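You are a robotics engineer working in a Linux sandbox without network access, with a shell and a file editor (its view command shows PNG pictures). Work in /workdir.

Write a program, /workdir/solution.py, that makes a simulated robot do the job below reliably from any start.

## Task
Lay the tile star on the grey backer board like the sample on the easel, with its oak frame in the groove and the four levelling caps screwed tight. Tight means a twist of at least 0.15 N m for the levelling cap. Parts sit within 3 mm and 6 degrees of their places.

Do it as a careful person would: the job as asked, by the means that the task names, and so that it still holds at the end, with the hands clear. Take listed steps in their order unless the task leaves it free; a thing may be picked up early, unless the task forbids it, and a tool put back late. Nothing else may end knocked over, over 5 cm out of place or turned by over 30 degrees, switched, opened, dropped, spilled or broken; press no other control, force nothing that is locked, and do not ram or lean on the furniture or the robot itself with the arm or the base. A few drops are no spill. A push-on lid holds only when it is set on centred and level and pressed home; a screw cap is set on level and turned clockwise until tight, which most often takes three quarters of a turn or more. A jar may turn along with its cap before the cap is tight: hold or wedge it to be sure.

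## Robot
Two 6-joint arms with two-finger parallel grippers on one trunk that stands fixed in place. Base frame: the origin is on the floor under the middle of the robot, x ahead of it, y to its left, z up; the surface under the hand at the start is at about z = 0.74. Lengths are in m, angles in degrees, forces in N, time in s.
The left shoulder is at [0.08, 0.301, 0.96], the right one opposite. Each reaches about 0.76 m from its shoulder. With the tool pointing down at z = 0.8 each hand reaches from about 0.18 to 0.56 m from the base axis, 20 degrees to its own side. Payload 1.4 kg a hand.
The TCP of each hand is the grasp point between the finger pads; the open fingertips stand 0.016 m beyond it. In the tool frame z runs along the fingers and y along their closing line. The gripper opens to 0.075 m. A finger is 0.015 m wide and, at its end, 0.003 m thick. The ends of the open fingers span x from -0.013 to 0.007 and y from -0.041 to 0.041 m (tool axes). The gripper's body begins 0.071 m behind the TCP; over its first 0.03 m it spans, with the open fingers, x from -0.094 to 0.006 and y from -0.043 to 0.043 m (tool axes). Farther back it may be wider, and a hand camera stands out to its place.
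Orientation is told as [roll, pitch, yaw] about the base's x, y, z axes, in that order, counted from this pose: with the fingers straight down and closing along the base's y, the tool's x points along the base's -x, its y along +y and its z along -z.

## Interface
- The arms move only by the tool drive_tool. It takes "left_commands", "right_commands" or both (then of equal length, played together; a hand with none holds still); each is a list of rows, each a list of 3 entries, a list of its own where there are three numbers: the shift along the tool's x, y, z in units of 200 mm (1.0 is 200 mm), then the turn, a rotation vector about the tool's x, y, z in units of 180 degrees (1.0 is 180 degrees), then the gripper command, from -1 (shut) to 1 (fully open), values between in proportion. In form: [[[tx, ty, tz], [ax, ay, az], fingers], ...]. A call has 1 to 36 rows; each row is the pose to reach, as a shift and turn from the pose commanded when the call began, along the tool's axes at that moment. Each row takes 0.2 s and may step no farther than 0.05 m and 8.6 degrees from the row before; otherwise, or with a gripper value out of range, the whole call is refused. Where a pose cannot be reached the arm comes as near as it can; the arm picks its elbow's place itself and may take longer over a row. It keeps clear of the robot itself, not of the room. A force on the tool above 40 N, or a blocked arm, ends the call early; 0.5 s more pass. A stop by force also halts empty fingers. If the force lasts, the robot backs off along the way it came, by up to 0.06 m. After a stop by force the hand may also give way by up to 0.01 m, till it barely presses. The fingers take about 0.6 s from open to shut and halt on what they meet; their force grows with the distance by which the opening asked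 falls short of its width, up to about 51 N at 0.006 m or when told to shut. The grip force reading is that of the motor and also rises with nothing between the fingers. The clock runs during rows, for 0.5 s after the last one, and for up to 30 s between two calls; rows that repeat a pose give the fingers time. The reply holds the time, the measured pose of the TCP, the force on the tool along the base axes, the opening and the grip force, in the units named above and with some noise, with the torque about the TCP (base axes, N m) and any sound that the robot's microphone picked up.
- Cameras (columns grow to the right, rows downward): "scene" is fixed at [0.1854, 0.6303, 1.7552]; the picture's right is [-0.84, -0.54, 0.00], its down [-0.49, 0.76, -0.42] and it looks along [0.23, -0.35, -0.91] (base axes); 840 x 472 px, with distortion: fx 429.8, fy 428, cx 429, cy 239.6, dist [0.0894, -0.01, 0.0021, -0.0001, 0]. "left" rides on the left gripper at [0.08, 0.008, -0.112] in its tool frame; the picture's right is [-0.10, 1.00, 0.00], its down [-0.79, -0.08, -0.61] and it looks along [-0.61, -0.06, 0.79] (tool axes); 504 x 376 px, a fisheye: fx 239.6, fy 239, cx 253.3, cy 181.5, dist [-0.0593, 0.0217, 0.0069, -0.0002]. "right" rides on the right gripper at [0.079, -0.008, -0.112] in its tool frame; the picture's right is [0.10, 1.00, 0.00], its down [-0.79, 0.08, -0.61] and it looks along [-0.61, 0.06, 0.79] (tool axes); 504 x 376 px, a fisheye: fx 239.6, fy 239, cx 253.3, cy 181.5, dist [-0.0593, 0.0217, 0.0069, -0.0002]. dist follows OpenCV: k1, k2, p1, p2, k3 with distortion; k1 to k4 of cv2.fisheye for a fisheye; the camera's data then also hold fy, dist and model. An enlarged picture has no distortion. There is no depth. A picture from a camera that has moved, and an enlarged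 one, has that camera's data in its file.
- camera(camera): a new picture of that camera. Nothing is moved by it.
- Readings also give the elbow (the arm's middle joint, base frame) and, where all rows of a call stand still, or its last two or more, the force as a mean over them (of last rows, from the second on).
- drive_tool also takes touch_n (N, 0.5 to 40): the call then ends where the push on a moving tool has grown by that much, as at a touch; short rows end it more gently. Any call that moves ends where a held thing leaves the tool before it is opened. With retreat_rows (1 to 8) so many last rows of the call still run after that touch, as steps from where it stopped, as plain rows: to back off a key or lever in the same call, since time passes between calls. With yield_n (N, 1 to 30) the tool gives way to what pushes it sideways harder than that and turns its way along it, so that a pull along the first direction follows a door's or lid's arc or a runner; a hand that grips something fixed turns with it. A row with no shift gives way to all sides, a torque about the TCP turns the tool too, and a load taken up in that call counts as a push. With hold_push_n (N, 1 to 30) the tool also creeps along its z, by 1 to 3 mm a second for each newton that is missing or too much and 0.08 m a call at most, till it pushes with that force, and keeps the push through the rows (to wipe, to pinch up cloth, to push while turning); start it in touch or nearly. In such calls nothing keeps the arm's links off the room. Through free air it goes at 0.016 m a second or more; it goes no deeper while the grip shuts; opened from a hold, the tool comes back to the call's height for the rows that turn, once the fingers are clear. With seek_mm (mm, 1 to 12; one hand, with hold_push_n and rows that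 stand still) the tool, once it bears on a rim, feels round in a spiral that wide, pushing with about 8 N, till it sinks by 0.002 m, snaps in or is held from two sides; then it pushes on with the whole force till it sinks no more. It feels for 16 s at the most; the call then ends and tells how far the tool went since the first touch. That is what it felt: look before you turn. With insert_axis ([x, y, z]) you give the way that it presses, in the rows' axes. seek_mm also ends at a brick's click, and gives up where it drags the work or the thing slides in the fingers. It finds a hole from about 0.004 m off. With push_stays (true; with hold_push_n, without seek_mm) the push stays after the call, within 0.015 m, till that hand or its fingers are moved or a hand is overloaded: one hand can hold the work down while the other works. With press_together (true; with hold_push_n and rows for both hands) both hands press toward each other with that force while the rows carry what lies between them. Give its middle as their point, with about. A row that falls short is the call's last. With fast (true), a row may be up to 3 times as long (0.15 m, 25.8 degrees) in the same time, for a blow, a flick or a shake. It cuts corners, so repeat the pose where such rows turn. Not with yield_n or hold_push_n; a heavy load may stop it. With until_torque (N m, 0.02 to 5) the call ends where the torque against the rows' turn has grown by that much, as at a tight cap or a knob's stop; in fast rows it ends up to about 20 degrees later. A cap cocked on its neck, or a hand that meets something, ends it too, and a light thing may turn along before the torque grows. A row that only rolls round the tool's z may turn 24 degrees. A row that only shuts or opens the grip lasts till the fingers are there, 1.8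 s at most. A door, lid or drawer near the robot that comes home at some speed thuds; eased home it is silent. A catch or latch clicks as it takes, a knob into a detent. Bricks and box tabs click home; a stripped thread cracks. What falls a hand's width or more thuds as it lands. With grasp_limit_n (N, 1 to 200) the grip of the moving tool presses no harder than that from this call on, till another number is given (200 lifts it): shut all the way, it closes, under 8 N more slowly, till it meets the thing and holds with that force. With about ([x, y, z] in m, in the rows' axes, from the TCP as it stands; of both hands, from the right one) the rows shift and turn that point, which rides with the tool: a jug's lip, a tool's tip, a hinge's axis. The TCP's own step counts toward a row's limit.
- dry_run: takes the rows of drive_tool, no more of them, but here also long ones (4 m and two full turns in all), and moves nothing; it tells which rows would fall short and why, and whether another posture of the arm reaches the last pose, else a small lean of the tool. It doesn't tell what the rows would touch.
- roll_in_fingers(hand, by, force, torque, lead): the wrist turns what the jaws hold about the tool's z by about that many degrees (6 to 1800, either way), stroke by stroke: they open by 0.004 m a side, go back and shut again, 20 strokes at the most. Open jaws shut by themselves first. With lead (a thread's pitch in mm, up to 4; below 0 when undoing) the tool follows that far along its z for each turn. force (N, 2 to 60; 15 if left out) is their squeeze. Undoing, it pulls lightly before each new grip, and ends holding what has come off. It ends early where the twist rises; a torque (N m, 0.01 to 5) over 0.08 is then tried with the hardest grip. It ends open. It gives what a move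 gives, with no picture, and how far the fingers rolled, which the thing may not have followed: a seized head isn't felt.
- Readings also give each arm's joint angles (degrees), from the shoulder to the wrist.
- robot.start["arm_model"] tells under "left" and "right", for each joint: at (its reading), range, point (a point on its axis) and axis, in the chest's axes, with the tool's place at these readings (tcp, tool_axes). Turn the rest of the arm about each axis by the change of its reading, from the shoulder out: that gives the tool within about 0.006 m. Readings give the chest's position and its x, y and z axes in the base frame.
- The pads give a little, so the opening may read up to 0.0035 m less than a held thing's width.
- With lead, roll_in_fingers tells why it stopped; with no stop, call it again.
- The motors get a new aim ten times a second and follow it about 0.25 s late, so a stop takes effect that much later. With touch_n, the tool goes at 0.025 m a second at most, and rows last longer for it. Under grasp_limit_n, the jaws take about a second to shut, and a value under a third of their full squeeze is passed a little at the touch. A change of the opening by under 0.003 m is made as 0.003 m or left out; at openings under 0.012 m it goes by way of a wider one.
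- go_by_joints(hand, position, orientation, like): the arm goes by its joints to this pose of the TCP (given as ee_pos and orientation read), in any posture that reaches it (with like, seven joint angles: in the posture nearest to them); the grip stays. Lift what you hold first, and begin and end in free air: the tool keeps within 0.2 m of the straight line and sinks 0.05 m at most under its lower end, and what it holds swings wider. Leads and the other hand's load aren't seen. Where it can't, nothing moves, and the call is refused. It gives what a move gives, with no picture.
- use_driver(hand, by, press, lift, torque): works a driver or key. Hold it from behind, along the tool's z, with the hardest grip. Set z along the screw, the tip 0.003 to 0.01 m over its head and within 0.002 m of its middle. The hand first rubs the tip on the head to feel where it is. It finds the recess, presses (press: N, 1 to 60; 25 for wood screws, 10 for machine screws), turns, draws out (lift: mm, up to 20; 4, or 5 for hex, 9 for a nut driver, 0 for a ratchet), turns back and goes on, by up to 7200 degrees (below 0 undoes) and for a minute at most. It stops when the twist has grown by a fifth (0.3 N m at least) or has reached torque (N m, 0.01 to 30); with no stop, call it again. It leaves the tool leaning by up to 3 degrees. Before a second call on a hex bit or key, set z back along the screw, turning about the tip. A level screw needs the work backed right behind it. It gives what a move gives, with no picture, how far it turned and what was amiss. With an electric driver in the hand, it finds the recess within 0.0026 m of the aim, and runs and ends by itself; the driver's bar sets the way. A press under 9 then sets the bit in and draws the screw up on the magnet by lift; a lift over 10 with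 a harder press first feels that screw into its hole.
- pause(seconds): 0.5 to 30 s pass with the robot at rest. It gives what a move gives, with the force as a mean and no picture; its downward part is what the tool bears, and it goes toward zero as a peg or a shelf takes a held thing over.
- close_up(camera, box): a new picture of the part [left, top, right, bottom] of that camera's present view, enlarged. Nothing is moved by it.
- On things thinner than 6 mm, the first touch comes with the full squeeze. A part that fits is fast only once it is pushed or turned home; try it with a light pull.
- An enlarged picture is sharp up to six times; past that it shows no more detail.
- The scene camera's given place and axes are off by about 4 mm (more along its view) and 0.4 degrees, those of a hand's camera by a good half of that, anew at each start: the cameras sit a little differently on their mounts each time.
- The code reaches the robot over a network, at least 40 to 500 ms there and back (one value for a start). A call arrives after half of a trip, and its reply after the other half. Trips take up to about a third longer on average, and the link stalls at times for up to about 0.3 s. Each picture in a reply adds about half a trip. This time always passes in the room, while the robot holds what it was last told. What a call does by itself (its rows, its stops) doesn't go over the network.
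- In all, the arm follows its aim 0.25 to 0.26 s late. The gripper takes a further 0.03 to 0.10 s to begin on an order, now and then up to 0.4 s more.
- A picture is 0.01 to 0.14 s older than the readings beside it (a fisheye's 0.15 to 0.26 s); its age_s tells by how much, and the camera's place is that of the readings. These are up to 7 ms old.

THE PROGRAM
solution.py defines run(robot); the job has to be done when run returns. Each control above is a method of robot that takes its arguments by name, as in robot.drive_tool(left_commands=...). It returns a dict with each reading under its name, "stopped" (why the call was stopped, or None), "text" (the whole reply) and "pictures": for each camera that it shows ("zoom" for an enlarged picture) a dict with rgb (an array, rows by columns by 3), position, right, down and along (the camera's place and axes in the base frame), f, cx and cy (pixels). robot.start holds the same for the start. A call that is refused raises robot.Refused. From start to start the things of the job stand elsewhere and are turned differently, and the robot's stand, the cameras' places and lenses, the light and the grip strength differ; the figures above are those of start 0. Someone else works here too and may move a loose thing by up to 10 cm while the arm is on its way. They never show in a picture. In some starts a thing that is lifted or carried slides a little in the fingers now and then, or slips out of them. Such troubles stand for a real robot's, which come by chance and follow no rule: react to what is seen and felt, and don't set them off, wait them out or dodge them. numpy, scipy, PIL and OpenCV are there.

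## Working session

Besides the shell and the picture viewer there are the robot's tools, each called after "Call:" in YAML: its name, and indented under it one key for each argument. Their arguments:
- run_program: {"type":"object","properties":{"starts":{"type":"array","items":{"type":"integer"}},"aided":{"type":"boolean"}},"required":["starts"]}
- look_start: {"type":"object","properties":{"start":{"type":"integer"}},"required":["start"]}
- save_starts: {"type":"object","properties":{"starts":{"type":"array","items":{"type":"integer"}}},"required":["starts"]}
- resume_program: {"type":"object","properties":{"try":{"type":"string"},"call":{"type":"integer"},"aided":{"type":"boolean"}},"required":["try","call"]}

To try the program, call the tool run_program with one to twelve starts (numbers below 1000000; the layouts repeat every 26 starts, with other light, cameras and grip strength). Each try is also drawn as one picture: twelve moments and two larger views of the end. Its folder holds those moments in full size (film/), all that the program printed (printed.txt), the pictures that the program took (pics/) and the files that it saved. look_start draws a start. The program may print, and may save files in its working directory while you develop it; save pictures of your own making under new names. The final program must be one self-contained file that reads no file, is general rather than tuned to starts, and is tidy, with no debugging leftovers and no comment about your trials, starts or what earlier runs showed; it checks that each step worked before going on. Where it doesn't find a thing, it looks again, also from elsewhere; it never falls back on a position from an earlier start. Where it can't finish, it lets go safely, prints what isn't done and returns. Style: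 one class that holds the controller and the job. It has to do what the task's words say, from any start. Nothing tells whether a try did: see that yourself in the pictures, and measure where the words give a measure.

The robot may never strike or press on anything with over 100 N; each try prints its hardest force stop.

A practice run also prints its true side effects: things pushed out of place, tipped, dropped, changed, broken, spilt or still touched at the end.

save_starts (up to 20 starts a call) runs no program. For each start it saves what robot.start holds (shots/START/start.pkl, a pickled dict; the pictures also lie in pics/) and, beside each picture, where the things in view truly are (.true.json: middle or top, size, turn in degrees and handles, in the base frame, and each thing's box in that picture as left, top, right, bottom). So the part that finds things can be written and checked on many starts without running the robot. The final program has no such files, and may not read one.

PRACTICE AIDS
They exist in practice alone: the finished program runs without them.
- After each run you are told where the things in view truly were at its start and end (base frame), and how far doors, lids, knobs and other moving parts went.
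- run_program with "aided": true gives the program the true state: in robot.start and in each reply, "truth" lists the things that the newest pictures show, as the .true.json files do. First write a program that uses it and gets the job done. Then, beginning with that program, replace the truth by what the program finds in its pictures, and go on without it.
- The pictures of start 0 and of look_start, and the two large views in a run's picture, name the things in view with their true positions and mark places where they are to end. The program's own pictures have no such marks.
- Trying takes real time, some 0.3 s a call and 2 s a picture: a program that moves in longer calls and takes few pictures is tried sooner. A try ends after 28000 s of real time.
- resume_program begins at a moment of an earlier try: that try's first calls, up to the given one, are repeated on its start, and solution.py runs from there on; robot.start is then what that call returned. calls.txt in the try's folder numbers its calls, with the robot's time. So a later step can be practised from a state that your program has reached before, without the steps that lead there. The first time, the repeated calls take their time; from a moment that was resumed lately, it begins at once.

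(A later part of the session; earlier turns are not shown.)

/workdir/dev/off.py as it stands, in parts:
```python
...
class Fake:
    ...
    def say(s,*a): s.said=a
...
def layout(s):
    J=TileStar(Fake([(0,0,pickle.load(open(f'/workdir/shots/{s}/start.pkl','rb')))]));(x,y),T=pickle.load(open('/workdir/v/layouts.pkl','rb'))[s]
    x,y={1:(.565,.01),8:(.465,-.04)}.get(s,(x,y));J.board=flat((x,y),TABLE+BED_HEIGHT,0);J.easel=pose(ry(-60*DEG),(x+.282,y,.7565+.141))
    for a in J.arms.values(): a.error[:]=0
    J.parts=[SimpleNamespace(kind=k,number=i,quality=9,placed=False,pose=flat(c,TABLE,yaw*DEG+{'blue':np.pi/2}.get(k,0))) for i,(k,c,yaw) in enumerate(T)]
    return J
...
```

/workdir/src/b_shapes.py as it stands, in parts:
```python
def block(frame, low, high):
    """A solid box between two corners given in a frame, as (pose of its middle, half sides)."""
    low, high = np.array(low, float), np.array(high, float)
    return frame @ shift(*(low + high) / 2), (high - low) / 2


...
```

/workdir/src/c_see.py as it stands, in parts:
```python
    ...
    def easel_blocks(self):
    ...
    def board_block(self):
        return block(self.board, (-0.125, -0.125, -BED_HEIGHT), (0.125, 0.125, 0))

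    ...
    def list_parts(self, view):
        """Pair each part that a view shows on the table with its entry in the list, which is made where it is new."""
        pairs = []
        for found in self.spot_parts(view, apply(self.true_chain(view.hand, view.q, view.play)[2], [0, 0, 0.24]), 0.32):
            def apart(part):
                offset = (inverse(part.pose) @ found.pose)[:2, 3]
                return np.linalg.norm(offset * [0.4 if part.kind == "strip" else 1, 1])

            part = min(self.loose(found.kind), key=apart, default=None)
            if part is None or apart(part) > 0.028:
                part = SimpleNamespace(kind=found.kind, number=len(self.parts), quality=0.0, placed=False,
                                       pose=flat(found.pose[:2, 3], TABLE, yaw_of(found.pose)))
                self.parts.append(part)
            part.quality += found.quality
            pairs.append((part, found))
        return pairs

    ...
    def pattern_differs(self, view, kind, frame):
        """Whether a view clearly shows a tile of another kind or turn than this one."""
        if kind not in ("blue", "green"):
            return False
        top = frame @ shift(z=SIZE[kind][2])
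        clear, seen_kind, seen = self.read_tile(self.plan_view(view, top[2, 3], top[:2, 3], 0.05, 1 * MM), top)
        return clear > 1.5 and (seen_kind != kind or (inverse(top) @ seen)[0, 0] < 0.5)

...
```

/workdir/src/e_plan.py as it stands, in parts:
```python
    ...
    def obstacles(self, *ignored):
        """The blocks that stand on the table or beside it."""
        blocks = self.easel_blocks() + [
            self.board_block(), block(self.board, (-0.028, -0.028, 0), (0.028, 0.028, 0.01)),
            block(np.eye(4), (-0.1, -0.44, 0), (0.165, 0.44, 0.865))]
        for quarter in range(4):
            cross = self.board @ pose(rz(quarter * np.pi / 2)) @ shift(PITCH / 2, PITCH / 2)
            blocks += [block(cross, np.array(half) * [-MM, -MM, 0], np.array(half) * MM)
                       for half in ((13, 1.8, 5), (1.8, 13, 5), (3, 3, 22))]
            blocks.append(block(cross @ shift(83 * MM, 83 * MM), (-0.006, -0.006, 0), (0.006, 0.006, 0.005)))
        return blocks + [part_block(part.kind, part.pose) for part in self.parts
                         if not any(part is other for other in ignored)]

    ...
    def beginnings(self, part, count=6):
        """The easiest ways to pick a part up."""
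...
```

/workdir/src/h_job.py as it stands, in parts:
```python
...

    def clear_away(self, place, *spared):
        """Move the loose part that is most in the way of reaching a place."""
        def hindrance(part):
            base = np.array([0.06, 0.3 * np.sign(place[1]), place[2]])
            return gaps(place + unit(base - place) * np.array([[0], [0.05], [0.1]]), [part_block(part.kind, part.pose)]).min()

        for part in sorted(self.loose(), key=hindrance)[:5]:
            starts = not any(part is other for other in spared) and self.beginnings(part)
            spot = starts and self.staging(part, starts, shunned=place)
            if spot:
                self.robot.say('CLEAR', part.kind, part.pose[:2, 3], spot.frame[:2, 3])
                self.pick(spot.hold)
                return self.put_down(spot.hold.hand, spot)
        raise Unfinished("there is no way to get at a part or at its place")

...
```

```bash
open(p,'w').write(s)
EOF
cat > t28.py <<'EOF'
# offline planner run on the true layouts
from dev.off import *
from multiprocessing import Pool
def f(s):
    J=layout(s);out=[];t0=time.time()
    if s==1: J.board=flat((.515,.01),J.board[2,3],0);J.easel[0,3]-=.05
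    pts=np.concatenate([apply(inverse(J.board)@p.pose,FOOTPRINT[p.kind]) for p in J.parts])[:,:2];J.extent=np.array([pts.min(0)-.008,pts.max(0)+.008])
    J.robot.say=lambda *a:out.append(f'{a[0]}-{a[1]}'+(f'({a[-2]},{a[-1]})' if a[0]=='DRAG' else ''))
    def pick(st): J.cur=st
    def put(h,sp): J.cur.part.pose=sp.frame
    def drag(w): w.part.pose=w.poses[-1]
    def seat(h,slots):
        e=J.ending(h,J.cur.grip,slots,J.obstacles(J.cur.part));p=J.cur.part;e.slot.part=p;p.placed=True;p.pose=J.board@e.slot.frame
        out.append(f'{p.kind[0]}{e.slot.quarter}'+(f'/{e.tilt/DEG:.0f}' if e.tilt>.1 else '')+(f'[{e.cost:.0f}]' if e.cost>3 else ''))
    def tighten(sl):
        sw=J.sweeps(sl);sl.tight=True
        if not sw or min(sw,key=lambda o:o.cost).span<80*DEG: out.append('SWEEP?')
    J.pick,J.put_down,J.drag,J.seat,J.tighten=pick,put,drag,seat,tighten;J.inspect=lambda:setattr(J,'inspected',True)
    J.choose_early_strips()
    try:
        for k in range(45):
            if not J.step(): break
        else: out.append('LOOP')
    except Unfinished as e: out.append('FAIL '+str(e))
    return f"{s} x{J.board[0,3]*1e3:.0f} {time.time()-t0:.0f}s "+' '.join(out)
with Pool(2) as P:
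    for r in P.imap(f,[int(a) for a in sys.argv[1:]] or range(26)): print(r,flush=True)
EOF
OMP_NUM_THREADS=1 timeout 560 python3 t28.py 12 5 7 19 4 22
```

```text
12 x465 102s b2 b3 b0 b1 CLEAR-strip CLEAR-strip CLEAR-cap CLEAR-strip CLEAR-green CLEAR-green CLEAR-green CLEAR-strip CLEAR-strip CLEAR-strip CLEAR-strip CLEAR-strip CLEAR-strip CLEAR-strip CLEAR-strip CLEAR-strip CLEAR-strip CLEAR-strip CLEAR-strip CLEAR-strip CLEAR-strip CLEAR-strip CLEAR-strip CLEAR-strip CLEAR-strip CLEAR-strip CLEAR-strip CLEAR-strip CLEAR-strip CLEAR-strip CLEAR-strip CLEAR-strip CLEAR-strip CLEAR-strip CLEAR-strip CLEAR-strip CLEAR-strip CLEAR-strip CLEAR-strip CLEAR-strip CLEAR-strip LOOP
5 x565 75s s0/20[4] b2 STAGE-blue b3 CLEAR-green CLEAR-green CLEAR-blue CLEAR-strip STAGE-blue b1 CLEAR-strip CLEAR-cap CLEAR-cap CLEAR-cap CLEAR-cap CLEAR-cap CLEAR-cap CLEAR-cap CLEAR-cap CLEAR-cap CLEAR-cap CLEAR-cap CLEAR-cap CLEAR-cap CLEAR-cap CLEAR-cap CLEAR-cap CLEAR-cap CLEAR-cap CLEAR-cap CLEAR-cap CLEAR-cap CLEAR-cap CLEAR-cap CLEAR-cap CLEAR-cap CLEAR-cap CLEAR-cap CLEAR-cap CLEAR-cap CLEAR-cap CLEAR-cap CLEAR-cap CLEAR-cap CLEAR-cap LOOP
7 x515 137s b2 b3 b0 DRAG-blue(35,7.2) b1 CLEAR-cap CLEAR-strip CLEAR-strip CLEAR-strip CLEAR-green CLEAR-cap CLEAR-strip CLEAR-cap CLEAR-cap CLEAR-cap CLEAR-cap CLEAR-cap CLEAR-cap CLEAR-cap CLEAR-cap CLEAR-cap CLEAR-cap CLEAR-cap CLEAR-cap CLEAR-cap CLEAR-cap CLEAR-cap CLEAR-cap CLEAR-cap CLEAR-cap CLEAR-cap CLEAR-cap CLEAR-cap CLEAR-cap CLEAR-cap CLEAR-cap CLEAR-cap CLEAR-cap CLEAR-cap CLEAR-cap CLEAR-cap CLEAR-cap CLEAR-cap CLEAR-cap CLEAR-cap LOOP
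19 x415 212s b3 b2 b1 STAGE-blue b0 CLEAR-cap CLEAR-strip CLEAR-strip CLEAR-strip CLEAR-strip CLEAR-strip CLEAR-strip CLEAR-strip CLEAR-strip CLEAR-strip CLEAR-strip CLEAR-strip CLEAR-strip CLEAR-strip CLEAR-strip CLEAR-strip CLEAR-strip CLEAR-strip CLEAR-strip CLEAR-strip CLEAR-strip CLEAR-strip CLEAR-strip CLEAR-strip CLEAR-strip CLEAR-strip CLEAR-strip CLEAR-strip CLEAR-strip CLEAR-strip CLEAR-strip CLEAR-strip CLEAR-strip CLEAR-strip CLEAR-strip CLEAR-strip CLEAR-strip CLEAR-strip CLEAR-strip CLEAR-strip LOOP
4 x565 111s s0/20[4] b2 b0 b1[4] STAGE-blue b3 CLEAR-strip CLEAR-green CLEAR-strip CLEAR-strip CLEAR-green CLEAR-cap CLEAR-cap CLEAR-cap CLEAR-cap CLEAR-cap CLEAR-cap CLEAR-cap CLEAR-cap CLEAR-cap CLEAR-cap CLEAR-cap CLEAR-cap CLEAR-cap CLEAR-cap CLEAR-cap CLEAR-cap CLEAR-cap CLEAR-cap CLEAR-cap CLEAR-cap CLEAR-cap CLEAR-cap CLEAR-cap CLEAR-cap CLEAR-cap CLEAR-cap CLEAR-cap CLEAR-cap CLEAR-cap CLEAR-cap CLEAR-cap CLEAR-cap CLEAR-cap CLEAR-cap LOOP
22 x465 157s b2 b3 b1 STAGE-blue b0 CLEAR-strip CLEAR-strip CLEAR-strip CLEAR-strip CLEAR-strip CLEAR-strip CLEAR-strip CLEAR-strip CLEAR-strip CLEAR-strip CLEAR-strip CLEAR-strip CLEAR-strip CLEAR-strip CLEAR-strip CLEAR-strip CLEAR-strip CLEAR-strip CLEAR-strip CLEAR-strip CLEAR-strip CLEAR-strip CLEAR-strip CLEAR-strip CLEAR-strip CLEAR-strip CLEAR-strip CLEAR-strip CLEAR-strip CLEAR-strip CLEAR-strip CLEAR-strip CLEAR-strip CLEAR-strip CLEAR-strip CLEAR-strip CLEAR-strip CLEAR-strip CLEAR-strip CLEAR-strip LOOP
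```

```bash
cd /workdir && python3 - <<'EOF'
p='src/e_plan.py';s=open(p).read()
s=s.replace('''        """The blocks that stand on the table or beside it."""
        blocks = self.easel_blocks() + [
            self.board_block(), block(self.board, (-0.028, -0.028, 0), (0.028, 0.028, 0.01)),
            block(np.eye(4), (-0.1, -0.44, 0), (0.165, 0.44, 0.865))]
''','''        """The blocks that stand on the table or beside it. Laid tiles count smaller, as a finger goes between them."""
        blocks = self.easel_blocks() + [self.board_block(), block(np.eye(4), (-0.1, -0.44, 0), (0.165, 0.44, 0.865))]
        laid = [part.pose for part in self.parts if part.placed and part.kind in TILES]
        blocks += [block(frame, (-0.023, -0.023, 0), (0.023, 0.023, 0.01)) for frame in [self.board, *laid]]
''')
s=s.replace("""                         if not any(part is other for other in ignored)]""","""                         if not (part.placed and part.kind in TILES or any(part is other for other in ignored))]""")
open(p,'w').write(s)
p='src/a_head.py';s=open(p).read()
s=s.replace("NAME =","TILES = (\"blue\", \"green\")\nNAME =")
open(p,'w').write(s)
p='src/c_see.py';s=open(p).read()
s=s.replace('if kind not in ("blue", "green"):','if kind not in TILES:')
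s=s.replace("quality=0.0, placed=False,","placed=False, cleared=0,").replace("            part.quality += found.quality\n","")
open(p,'w').write(s)
p='src/h_job.py';s=open(p).read()
s=s.replace("starts = not any(part is other for other in spared) and self.beginnings(part)","starts = part.cleared < 2 and part is not spared and self.beginnings(part)")
s=s.replace("def clear_away(self, place, *spared):","def clear_away(self, place, spared=None):")
s=s.replace("                self.robot.say('CLEAR'","                part.cleared += 1\n                self.robot.say('CLEAR'")
open(p,'w').write(s)
p='dev/off.py';s=open(p).read()
s=s.replace("quality=9,placed=False","cleared=0,placed=False")
open(p,'w').write(s)
EOF
OMP_NUM_THREADS=1 timeout 570 python3 t28.py 12 5 7 19 4 22 2 13 14 11
```

```text
12 x465 27s b2 b3 b1 b0 g2 g1 g3 STAGE-green g0 s2 s1 s0/8 s3[4] c3 c0 c1 c2
5 x565 31s s0/20[4] b3 b2 b1 STAGE-blue b0 g2 g1 g3 CLEAR-strip CLEAR-strip CLEAR-strip CLEAR-cap CLEAR-cap CLEAR-cap CLEAR-cap CLEAR-cap CLEAR-cap FAIL there is no way to get at a part or at its place
7 x515 40s b2 b1 b3 DRAG-blue(35,7.2) b0 g2 g1 g3 g0 s2 s1 s3[4] STAGE-strip s0/8[4] c3 c0 c1 c2
19 x415 28s b2 b1 b0 b3 g2 g1 g3 g0 s1 s0 s3 DRAG-strip(35,3.4) s2 c0 c3 c2 c1
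4 x565 31s s0/20[4] b3 b2 b1 STAGE-blue b0 g2 g3 STAGE-green g1 CLEAR-strip CLEAR-strip CLEAR-strip CLEAR-cap CLEAR-cap CLEAR-strip CLEAR-green CLEAR-strip CLEAR-strip CLEAR-cap FAIL there is no way to get at a part or at its place
22 x465 46s b2 b1 b3 b0 g2 g1 g3 g0 s1 s0/8 s2 DRAG-strip(58,9.1) DRAG-strip(58,9.3) DRAG-strip(52,6.6) DRAG-strip(58,8.8) DRAG-strip(52,6.2) DRAG-strip(58,8.4) DRAG-strip(52,5.9) s3[4] c0 c3 c2 c1
2 x465 21s b2 b1 STAGE-blue b3 DRAG-blue(52,2.0) b0 g2 g1 g3 g0 s2 s1 s0/8 s3 c3 c0 c1 c2
13 x515 33s b2 b3 b1 b0 g2 g1 g3 STAGE-green g0 s2 s1 s3 s0/8[3] c0 c3 c2 DRAG-cap(52,1.7) c1
14 x515 31s b2 b3 b1 DRAG-blue(45,1.6) STAGE-blue b0 g2 g1 g3 STAGE-green g0 s2 s1 s3 STAGE-strip s0/8[4] c3 c0 c1 c2
11 x565 32s s0/20[4] b3 b2 b1 STAGE-blue b0 g2 g3 STAGE-green g1 CLEAR-cap CLEAR-strip CLEAR-cap CLEAR-strip CLEAR-strip CLEAR-green CLEAR-strip CLEAR-strip CLEAR-cap CLEAR-strip CLEAR-cap CLEAR-cap CLEAR-cap FAIL there is no way to get at a part or at its place
```

```bash
cd /workdir && ls && wc -l src/*.py && cat build.sh
```

```text
__pycache__
ba0.py
ba1.py
ba2.py
ba3.py
ba4.py
build.sh
dev
fing.py
g0.py
g1.py
hy.py
kin0.py
lay.py
ortho.py
pics
q1.py
runs
sheet.py
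shots
solution.py
src
start0
t1.py
t10.py
t11.py
t12.py
t13.py
t13a.py
t13b.py
t14.py
t15.py
t16.py
t17.py
t18.py
t19.py
t2.py
t20.py
t21.py
t22.py
t23.py
t24.py
t25.py
t26.py
t27.py
t28.py
t3.py
t4.py
t5.py
t6.py
t7.py
t8.py
t9.py
v
  211 src/a_head.py
  132 src/b_shapes.py
  454 src/c_see.py
  151 src/d_move.py
  335 src/e_plan.py
   78 src/f_start.py
  178 src/g_hold.py
  118 src/h_job.py
    4 src/z_run.py
 1661 total
#!/bin/bash
# build.sh [experiment]: final program, or program + dev wrapper + experiment
cd /workdir
if [ -z "$1" ]; then cat src/[a-z]_*.py > solution.py; else cat src/[a-y]_*.py dev/wrap.py "$@" > solution.py; fi
python3 -m py_compile solution.py
```

```bash
cd /workdir && cat src/a_head.py src/b_shapes.py
```

```text
"""Lay the tile star on the backer board, frame it and screw on the levelling caps.

Lengths are in metres and angles in radians. Poses are 4 x 4 matrices in the base frame.
A part's own frame has its origin under its middle; the board's lies on top of its bed.
"""
from itertools import product
from types import SimpleNamespace

import cv2
import numpy as np
from scipy.spatial.transform import Rotation

MM = 0.001
DEG = np.pi / 180
UP = np.array([0.0, 0.0, 1.0])

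# The arms and their cameras.
SIDE = {"left": 1, "right": -1}
DOWN = np.diag([-1.0, 1.0, -1.0])
UPPER_ARM = 0.264
FOREARM = np.array([0.245, 0.0, 0.06])
WRIST = 0.074
HAND = np.array([-0.044, 0.0, -0.1663])
JOINT_LOW = np.array([-148, -88, 2, -88, -88, -118]) * DEG
JOINT_HIGH = np.array([148, 118, 175, 88, 88, 118]) * DEG
OPEN = 75 * MM
TIP = 15.5 * MM
WIDE_VIEW = [100, 0, 405, 250]
FINGER_VIEW = [170, 100, 336, 266]
NEAR_VIEW = [130, 20, 375, 265]

# The board and the parts.
TABLE = 0.74
BED_HEIGHT = 16.5 * MM
PITCH = 61 * MM
THREAD = 4 * MM
THREAD_TURN = 4 * 2 * np.pi
TIGHT = 0.45
SAMPLE_HEIGHT = 0.157
SAMPLE_TILT = 60 * DEG
TILES = ("blue", "green")
NAME = {"blue": "blue tile", "green": "green tile", "strip": "frame strip", "cap": "levelling cap"}
SIZE = {
    "blue": np.array([56, 56, 10]) * MM,
    "green": np.array([56, 56, 10]) * MM,
    "strip": np.array([191, 12, 24]) * MM,
    "cap": np.array([33, 33, 22]) * MM,
}
SYMMETRY = {"blue": 1, "green": 1, "strip": 2, "cap": 16}
WEIGHT = {"blue": 0.75, "green": 0.75, "strip": 0.35, "cap": 0.1}
GRIP_HEIGHT = {"blue": 3 * MM, "green": 3 * MM, "strip": 17 * MM, "cap": 10.5 * MM}
OPENING = {"blue": OPEN, "green": OPEN, "strip": 34 * MM, "cap": 50 * MM}
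HELD_OPENING = {"blue": 55 * MM, "green": 55 * MM, "strip": 11 * MM, "cap": 24 * MM}
RELEASE = {"blue": 59.5 * MM, "green": 59.5 * MM, "strip": 22 * MM, "cap": 36 * MM}
STRIP_TILTS = np.array([5, 8, 11, 14, 17, 20]) * DEG
HOVER = 35 * MM
GOOD_FIT = {"blue": 0.75, "green": 0.75, "strip": 0.6, "cap": 0.55}


def rx(angle):
    c, s = np.cos(angle), np.sin(angle)
    return np.array([[1, 0, 0], [0, c, -s], [0, s, c]])


def ry(angle):
    c, s = np.cos(angle), np.sin(angle)
    return np.array([[c, 0, s], [0, 1, 0], [-s, 0, c]])


def rz(angle):
    c, s = np.cos(angle), np.sin(angle)
    return np.array([[c, -s, 0], [s, c, 0], [0, 0, 1]])


def pose(turn=np.eye(3), place=(0, 0, 0)):
    result = np.eye(4)
    result[:3, :3], result[:3, 3] = turn, place
    return result


def shift(x=0.0, y=0.0, z=0.0):
    return pose(place=(x, y, z))


def turned(turn, pivot):
    """A turn about a point."""
    return pose(turn, pivot - turn @ pivot)


def flat(place, z, yaw):
    """A level pose."""
    return pose(rz(yaw), (place[0], place[1], z))


def inverse(frame):
    return pose(frame[:3, :3].T, -frame[:3, :3].T @ frame[:3, 3])


def apply(frame, points):
    return np.asarray(points) @ frame[:3, :3].T + frame[:3, 3]


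def yaw_of(frame):
    return np.arctan2(frame[1, 0], frame[0, 0])


def from_twist(twist):
    """The pose of a rotation vector and a shift."""
    return pose(cv2.Rodrigues(np.asarray(twist[:3], float))[0], twist[3:])


def to_twist(frame):
    return np.r_[Rotation.from_matrix(frame[:3, :3]).as_rotvec(), frame[:3, 3]]


def unit(vectors):
    return vectors / (np.linalg.norm(vectors, axis=-1, keepdims=True) + 1e-12)


def arm_chain(hand, q):
    """The joints' points and axes, and the tool's pose, at the joint angles q."""
    base = np.array([0.06, 0.3 * SIDE[hand], 0.96])
    swing = rz(q[0])
    shoulder = base + swing[:, 0] * 0.02
    elbow = shoulder + swing @ ry(q[1])[:, 2] * UPPER_ARM
    wrist = elbow + swing @ ry(q[1] + q[2] - np.pi / 2) @ FOREARM
    pitched = swing @ ry(q[1] + q[2] + q[3] - np.pi)
    centre = wrist - pitched[:, 2] * WRIST
    spun = pitched @ rx(q[4]) @ rz(q[5])
    points = np.array([base, shoulder, elbow, wrist, centre, centre])
    axes = np.array([UP, swing[:, 1], swing[:, 1], swing[:, 1], pitched[:, 0], spun[:, 2]])
    return points, axes, pose(spun @ DOWN, centre + spun @ HAND)


def arm_joints(hand, tool):
    """The joint angles for a tool pose; beyond reach, those of the stretched arm. Also the reach to spare."""
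    spun = tool[:3, :3] @ DOWN
    centre = tool[:3, 3] - spun @ HAND - [0.06, 0.3 * SIDE[hand], 0.96]
    swing = np.arctan2(centre[1], centre[0])
    spun = rz(-swing) @ spun
    roll, pitch = -np.arcsin(np.clip(spun[1, 2], -1, 1)), np.arctan2(spun[0, 2], spun[2, 2])
    rest = rx(-roll) @ ry(-pitch) @ spun
    out = np.hypot(centre[0], centre[1]) - 0.02 + WRIST * np.sin(pitch)
    up = centre[2] + WRIST * np.cos(pitch)
    fore, span = np.hypot(FOREARM[0], FOREARM[2]), np.hypot(out, up)
    bend = np.arccos(np.clip((span**2 - UPPER_ARM**2 - fore**2) / (2 * UPPER_ARM * fore), -1, 1))
    lift = np.arctan2(out, up) - np.arctan2(fore * np.sin(bend), UPPER_ARM + fore * np.cos(bend))
    elbow = bend + np.arctan2(FOREARM[2], FOREARM[0])
    q = [swing, lift, elbow, pitch + np.pi - lift - elbow, roll, np.arctan2(rest[1, 0], rest[0, 0])]
    return np.array(q), UPPER_ARM + fore - span


def outline(lines, spacing, fewest=1):
    """Points along edges. A line is (start, end, normal, normal), with the normals of its two faces."""
    rows = []
    for start, end, first, second in lines:
        start, end = np.array(start) * MM, np.array(end) * MM
        count = max(fewest, round(np.linalg.norm(end - start) / spacing))
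        for part in (np.arange(count) + 0.5) / count:
            rows.append([start + (end - start) * part, unit(end - start), first, second])
    return np.array(rows, float)


def rectangle(x, y, z, foot=False):
    """The edges of a level rectangle with the half sides x and y (mm): a box's top, or its foot."""
    corners = [(x, -y, z), (x, y, z), (-x, y, z), (-x, -y, z)]
    normals = [rz(k * np.pi / 2)[:, 0] for k in range(4)]
    return [(corners[k], corners[(k + 1) % 4], normals[k], normals[k] if foot else UP) for k in range(4)]


def circle(radius, z, count, foot=False):
    lines = []
    for angle in np.arange(count) * 2 * np.pi / count:
        out, along = rz(angle)[:, 0], rz(angle)[:, 1]
        point = out * radius + UP * z
        lines.append((point - along, point + along, out, out if foot else UP))
    return lines


def fingertip_lines():
    """The outlines of the open fingertips as the hand's camera sees them."""
    corners = np.array([(6.1, 47.3, -20), (6.1, 43.4, -2), (6.1, 40.4, 15.5), (6.1, 37.5, 15.5), (-5, 37.5, 15.5),
                        (-18.5, 37.5, 0), (-28.4, 37.5, -16)])
    return [(start * [1, side, 1], end * [1, side, 1], -UP, -UP)
            for side in (1, -1) for start, end in zip(corners, corners[1:])]


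def strip_lines(x=95.4, y=5.9, z=24):
    uprights = [((a * x, b * y, 0), (a * x, b * y, z), (a, 0, 0), (0, b, 0)) for a, b in product((1, -1), repeat=2)]
    return rectangle(x, y, z) + rectangle(x, y, 0, foot=True) + uprights


def sample_lines():
    """The edges of the finished star."""
    lines = rectangle(125, 125, 0) + rectangle(102, 102, 19) + rectangle(90, 90, 19)
    pattern = [((38, 25.5, 10), (89, 0, 10)), ((38, -25.5, 10), (89, 0, 10)), ((33, 89, 10), (89, 33, 10))]
    return lines + [(rz(k * np.pi / 2) @ start, rz(k * np.pi / 2) @ end, UP, UP)
                    for k in range(4) for start, end in pattern] * 2


EDGES = {
    "fingers": outline(fingertip_lines(), 2 * MM),
    "sample": outline(sample_lines(), 12 * MM),
    "board": outline(
        rectangle(28, 28, 10) * 2 + rectangle(89.5, 89.5, 0) + rectangle(102.5, 102.5, 0) + rectangle(125, 125, 0),
        10 * MM),
    "blue": outline(rectangle(28, 28, 10) + [((-28, s, 10), (28, 0, 10), UP, UP) for s in (-28, 28)], 5 * MM),
    "green": outline(rectangle(28, 28, 10) + [((-28, 28, 10), (28, -28, 10), UP, UP)], 5 * MM),
    "strip": outline(strip_lines(), 6 * MM, 6),
    "cap": outline(circle(12.5, 22, 28) + circle(3.25, 22, 10) + circle(16.3, 0.5, 28, foot=True), 4 * MM),
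}


def block(frame, low, high):
    """A solid box between two corners given in a frame, as (pose of its middle, half sides)."""
    low, high = np.array(low, float), np.array(high, float)
    return frame @ shift(*(low + high) / 2), (high - low) / 2


def part_block(kind, frame):
    size = SIZE[kind]
    return block(frame, size * [-0.5, -0.5, 0], size * [0.5, 0.5, 1])


def hidden(points, eye, blocks):
    """Which points lie behind one of the blocks, seen from the eye."""
    result = np.zeros(len(points), bool)
    for frame, half in blocks:
        into = inverse(frame)
        start = apply(into, points)
        ray = apply(into, eye) - start + 1e-9
        first, second = (-half - start) / ray, (half - start) / ray
        enter, leave = np.minimum(first, second).max(1), np.maximum(first, second).min(1)
        result |= (leave > np.maximum(enter, 0.02)) & (enter < 1)
    return result


def gaps(points, blocks):
    """How far each point lies outside the nearest of the blocks."""
    if not len(blocks) or not len(points):
        return np.ones(len(points))
    frames, halves = np.array([frame for frame, _ in blocks]), np.array([half for _, half in blocks])
    out = np.abs((points - frames[:, None, :3, 3]) @ frames[:, :3, :3]) - halves[:, None]
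    return (np.linalg.norm(np.maximum(out, 0), axis=2) + np.minimum(out.max(2), 0)).min(0)


def shell(low, high, spacing):
    """Points on the faces of a box."""
    axes = [np.linspace(a, b, int((b - a) / spacing) + 2) for a, b in zip(low, high)]
    points = np.array(list(product(*axes)))
    return points[np.any((points == low) | (points == high), axis=1)]


# Sections of a finger: the tool's z, the x of its sloping back, and its thickness.
FINGER = np.array([(-75, -94, 28), (-62, -94, 28), (-40, -58, 18), (-20, -33, 10), (0, -19, 5.7), (TIP / MM, -5, 3)]) * MM


def finger_hulls(opening):
    """The corners of the convex pieces that make up the fingers, in the tool's frame."""
    return np.array([[(x, side * (opening / 2 + y), z) for z, back, thick in FINGER[k:k + 2]
                      for x in (6.5 * MM, back) for y in (0, thick)]
                     for side, k in product((1, -1), range(len(FINGER) - 1))])


def finger_points():
    """Points on both shut fingers, and the side to which each opens."""
    rows = []
    for z in TIP - np.r_[0:24:4, 24:80:9] * MM:
        back, thick = (np.interp(z, FINGER[:, 0], FINGER[:, k]) for k in (1, 2))
        rows += [(x, side * y, z, side) for x in np.linspace(back, 6.2 * MM, 4 + int(-back / 0.012))
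                 for y in (0, thick) for side in (1, -1)]
    return np.array(rows)


FINGER_POINTS = finger_points()
PALM_POINTS = shell((-0.094, -0.046, -0.13), (0.008, 0.046, -0.064), 0.018)
CAMERA_POINTS = shell((-0.021, -0.021, -0.04), (0.021, 0.021, 0.002), 0.012)
PART_POINTS = {kind: shell(size * [-0.5, -0.5, 0], size * [0.5, 0.5, 1], 0.011) for kind, size in SIZE.items()}
PART_POINTS["cap"] = np.array([point for point, *_ in circle(16.5, 0, 12) + circle(12.5, 22, 12)]) * MM
FOOTPRINT = {kind: points[points[:, 2] == 0] for kind, points in PART_POINTS.items()}
SLOT = {
    "blue": shift(PITCH),
    "green": shift(PITCH, PITCH),
    "strip": shift(96 * MM, 6.25 * MM, -5 * MM) @ pose(rz(np.pi / 2)),
    "cap": shift(PITCH / 2, PITCH / 2, 10 * MM),
}


def gravity_torques(points, axes, tool):
    """A rough measure of the load on each joint, in N m."""
    centres = np.array([(points[1] + points[2]) / 2, (points[2] + points[3]) / 2, (points[3] + points[4]) / 2,
                        points[4], apply(tool, [-0.04, 0, -0.09])])
    weights = -9.81 * np.array([1.5, 1.0, 0.45, 0.4, 0.6])
    arms = centres[None] - points[:, None]
    moments = (arms[..., 1] * axes[:, :1] - arms[..., 0] * axes[:, 1:2]) * weights
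    return (moments * (np.arange(1, 6) >= np.arange(6)[:, None])).sum(1)


# What calibration finds for each arm: joint offsets, the camera mount's twist, sag under load,
# play in the base joint and the shift of the arm's base.
OFFSET, MOUNT, SAG, PLAY, BASE = slice(0, 6), slice(6, 12), slice(12, 18), 18, slice(19, 22)
ERROR_USUAL = np.r_[np.array([0, -1.8, 1.7, 1, 0, 0]) * DEG, np.zeros(6),
                    np.array([0, 0.11, -0.18, 0.89, 1.8, 0]) * DEG, 0.14 * DEG, np.array([8, 0, 0]) * MM]
ERROR_SPREAD = np.r_[np.array([0.5, 0.8, 0.8, 3, 2, 3]) * DEG, [0.3 * DEG] * 3, [3 * MM] * 3,
                     np.array([0.01, 0.04, 0.08, 0.15, 0.3, 0.1]) * DEG, 0.03 * DEG, np.array([12, 4, 8]) * MM]
STIFFNESS = np.array([80, 80, 80, 20, 10, 10])
FRICTION = np.array([0.16, 0.34, 0.17, 0.2, 0.23, 0.22]) * DEG

# Views of the table: bearing (degrees, outward), radius, height and lean (degrees) of the tool.
SURVEY = [(-25, 0.31, 0.97, -2), (-18, 0.48, 0.93, 22), (10, 0.48, 0.93, 22), (38, 0.48, 0.93, 22), (25, 0.31, 0.97, -2)]


class Setback(Exception):
    """A step did not work and has to be planned anew."""


class Unfinished(Exception):
    """The job cannot go on."""


class TileStar:
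    """Sees, plans and moves, and with that lays the tile star."""

    def __init__(self, robot):
        self.robot = robot
        self.arms = {}
        for hand in SIDE:
            tool = self.tool_reading(robot.start, hand)
            self.arms[hand] = SimpleNamespace(
                mount=inverse(tool) @ self.camera_reading(robot.start["pictures"][hand]),
                error=ERROR_USUAL.copy(), usual=ERROR_USUAL.copy(), spread=ERROR_SPREAD.copy(),
                q=arm_joints(hand, tool)[0], aim=tool, in_sync=False, play=0.0,
                opening=OPEN, grip=1.0, held=None, parked=False)
        self.sightings = []
        self.board = None
        self.easel = None
        self.parts = []
        self.extent = None
        self.doubts = []
        self.inspected = False
        self.slots = [SimpleNamespace(kind=kind, quarter=quarter, frame=pose(rz(quarter * np.pi / 2)) @ frame,
                                      part=None, early=False, turned=0.0, tight=False)
                      for kind, frame in SLOT.items() for quarter in range(4)]
```

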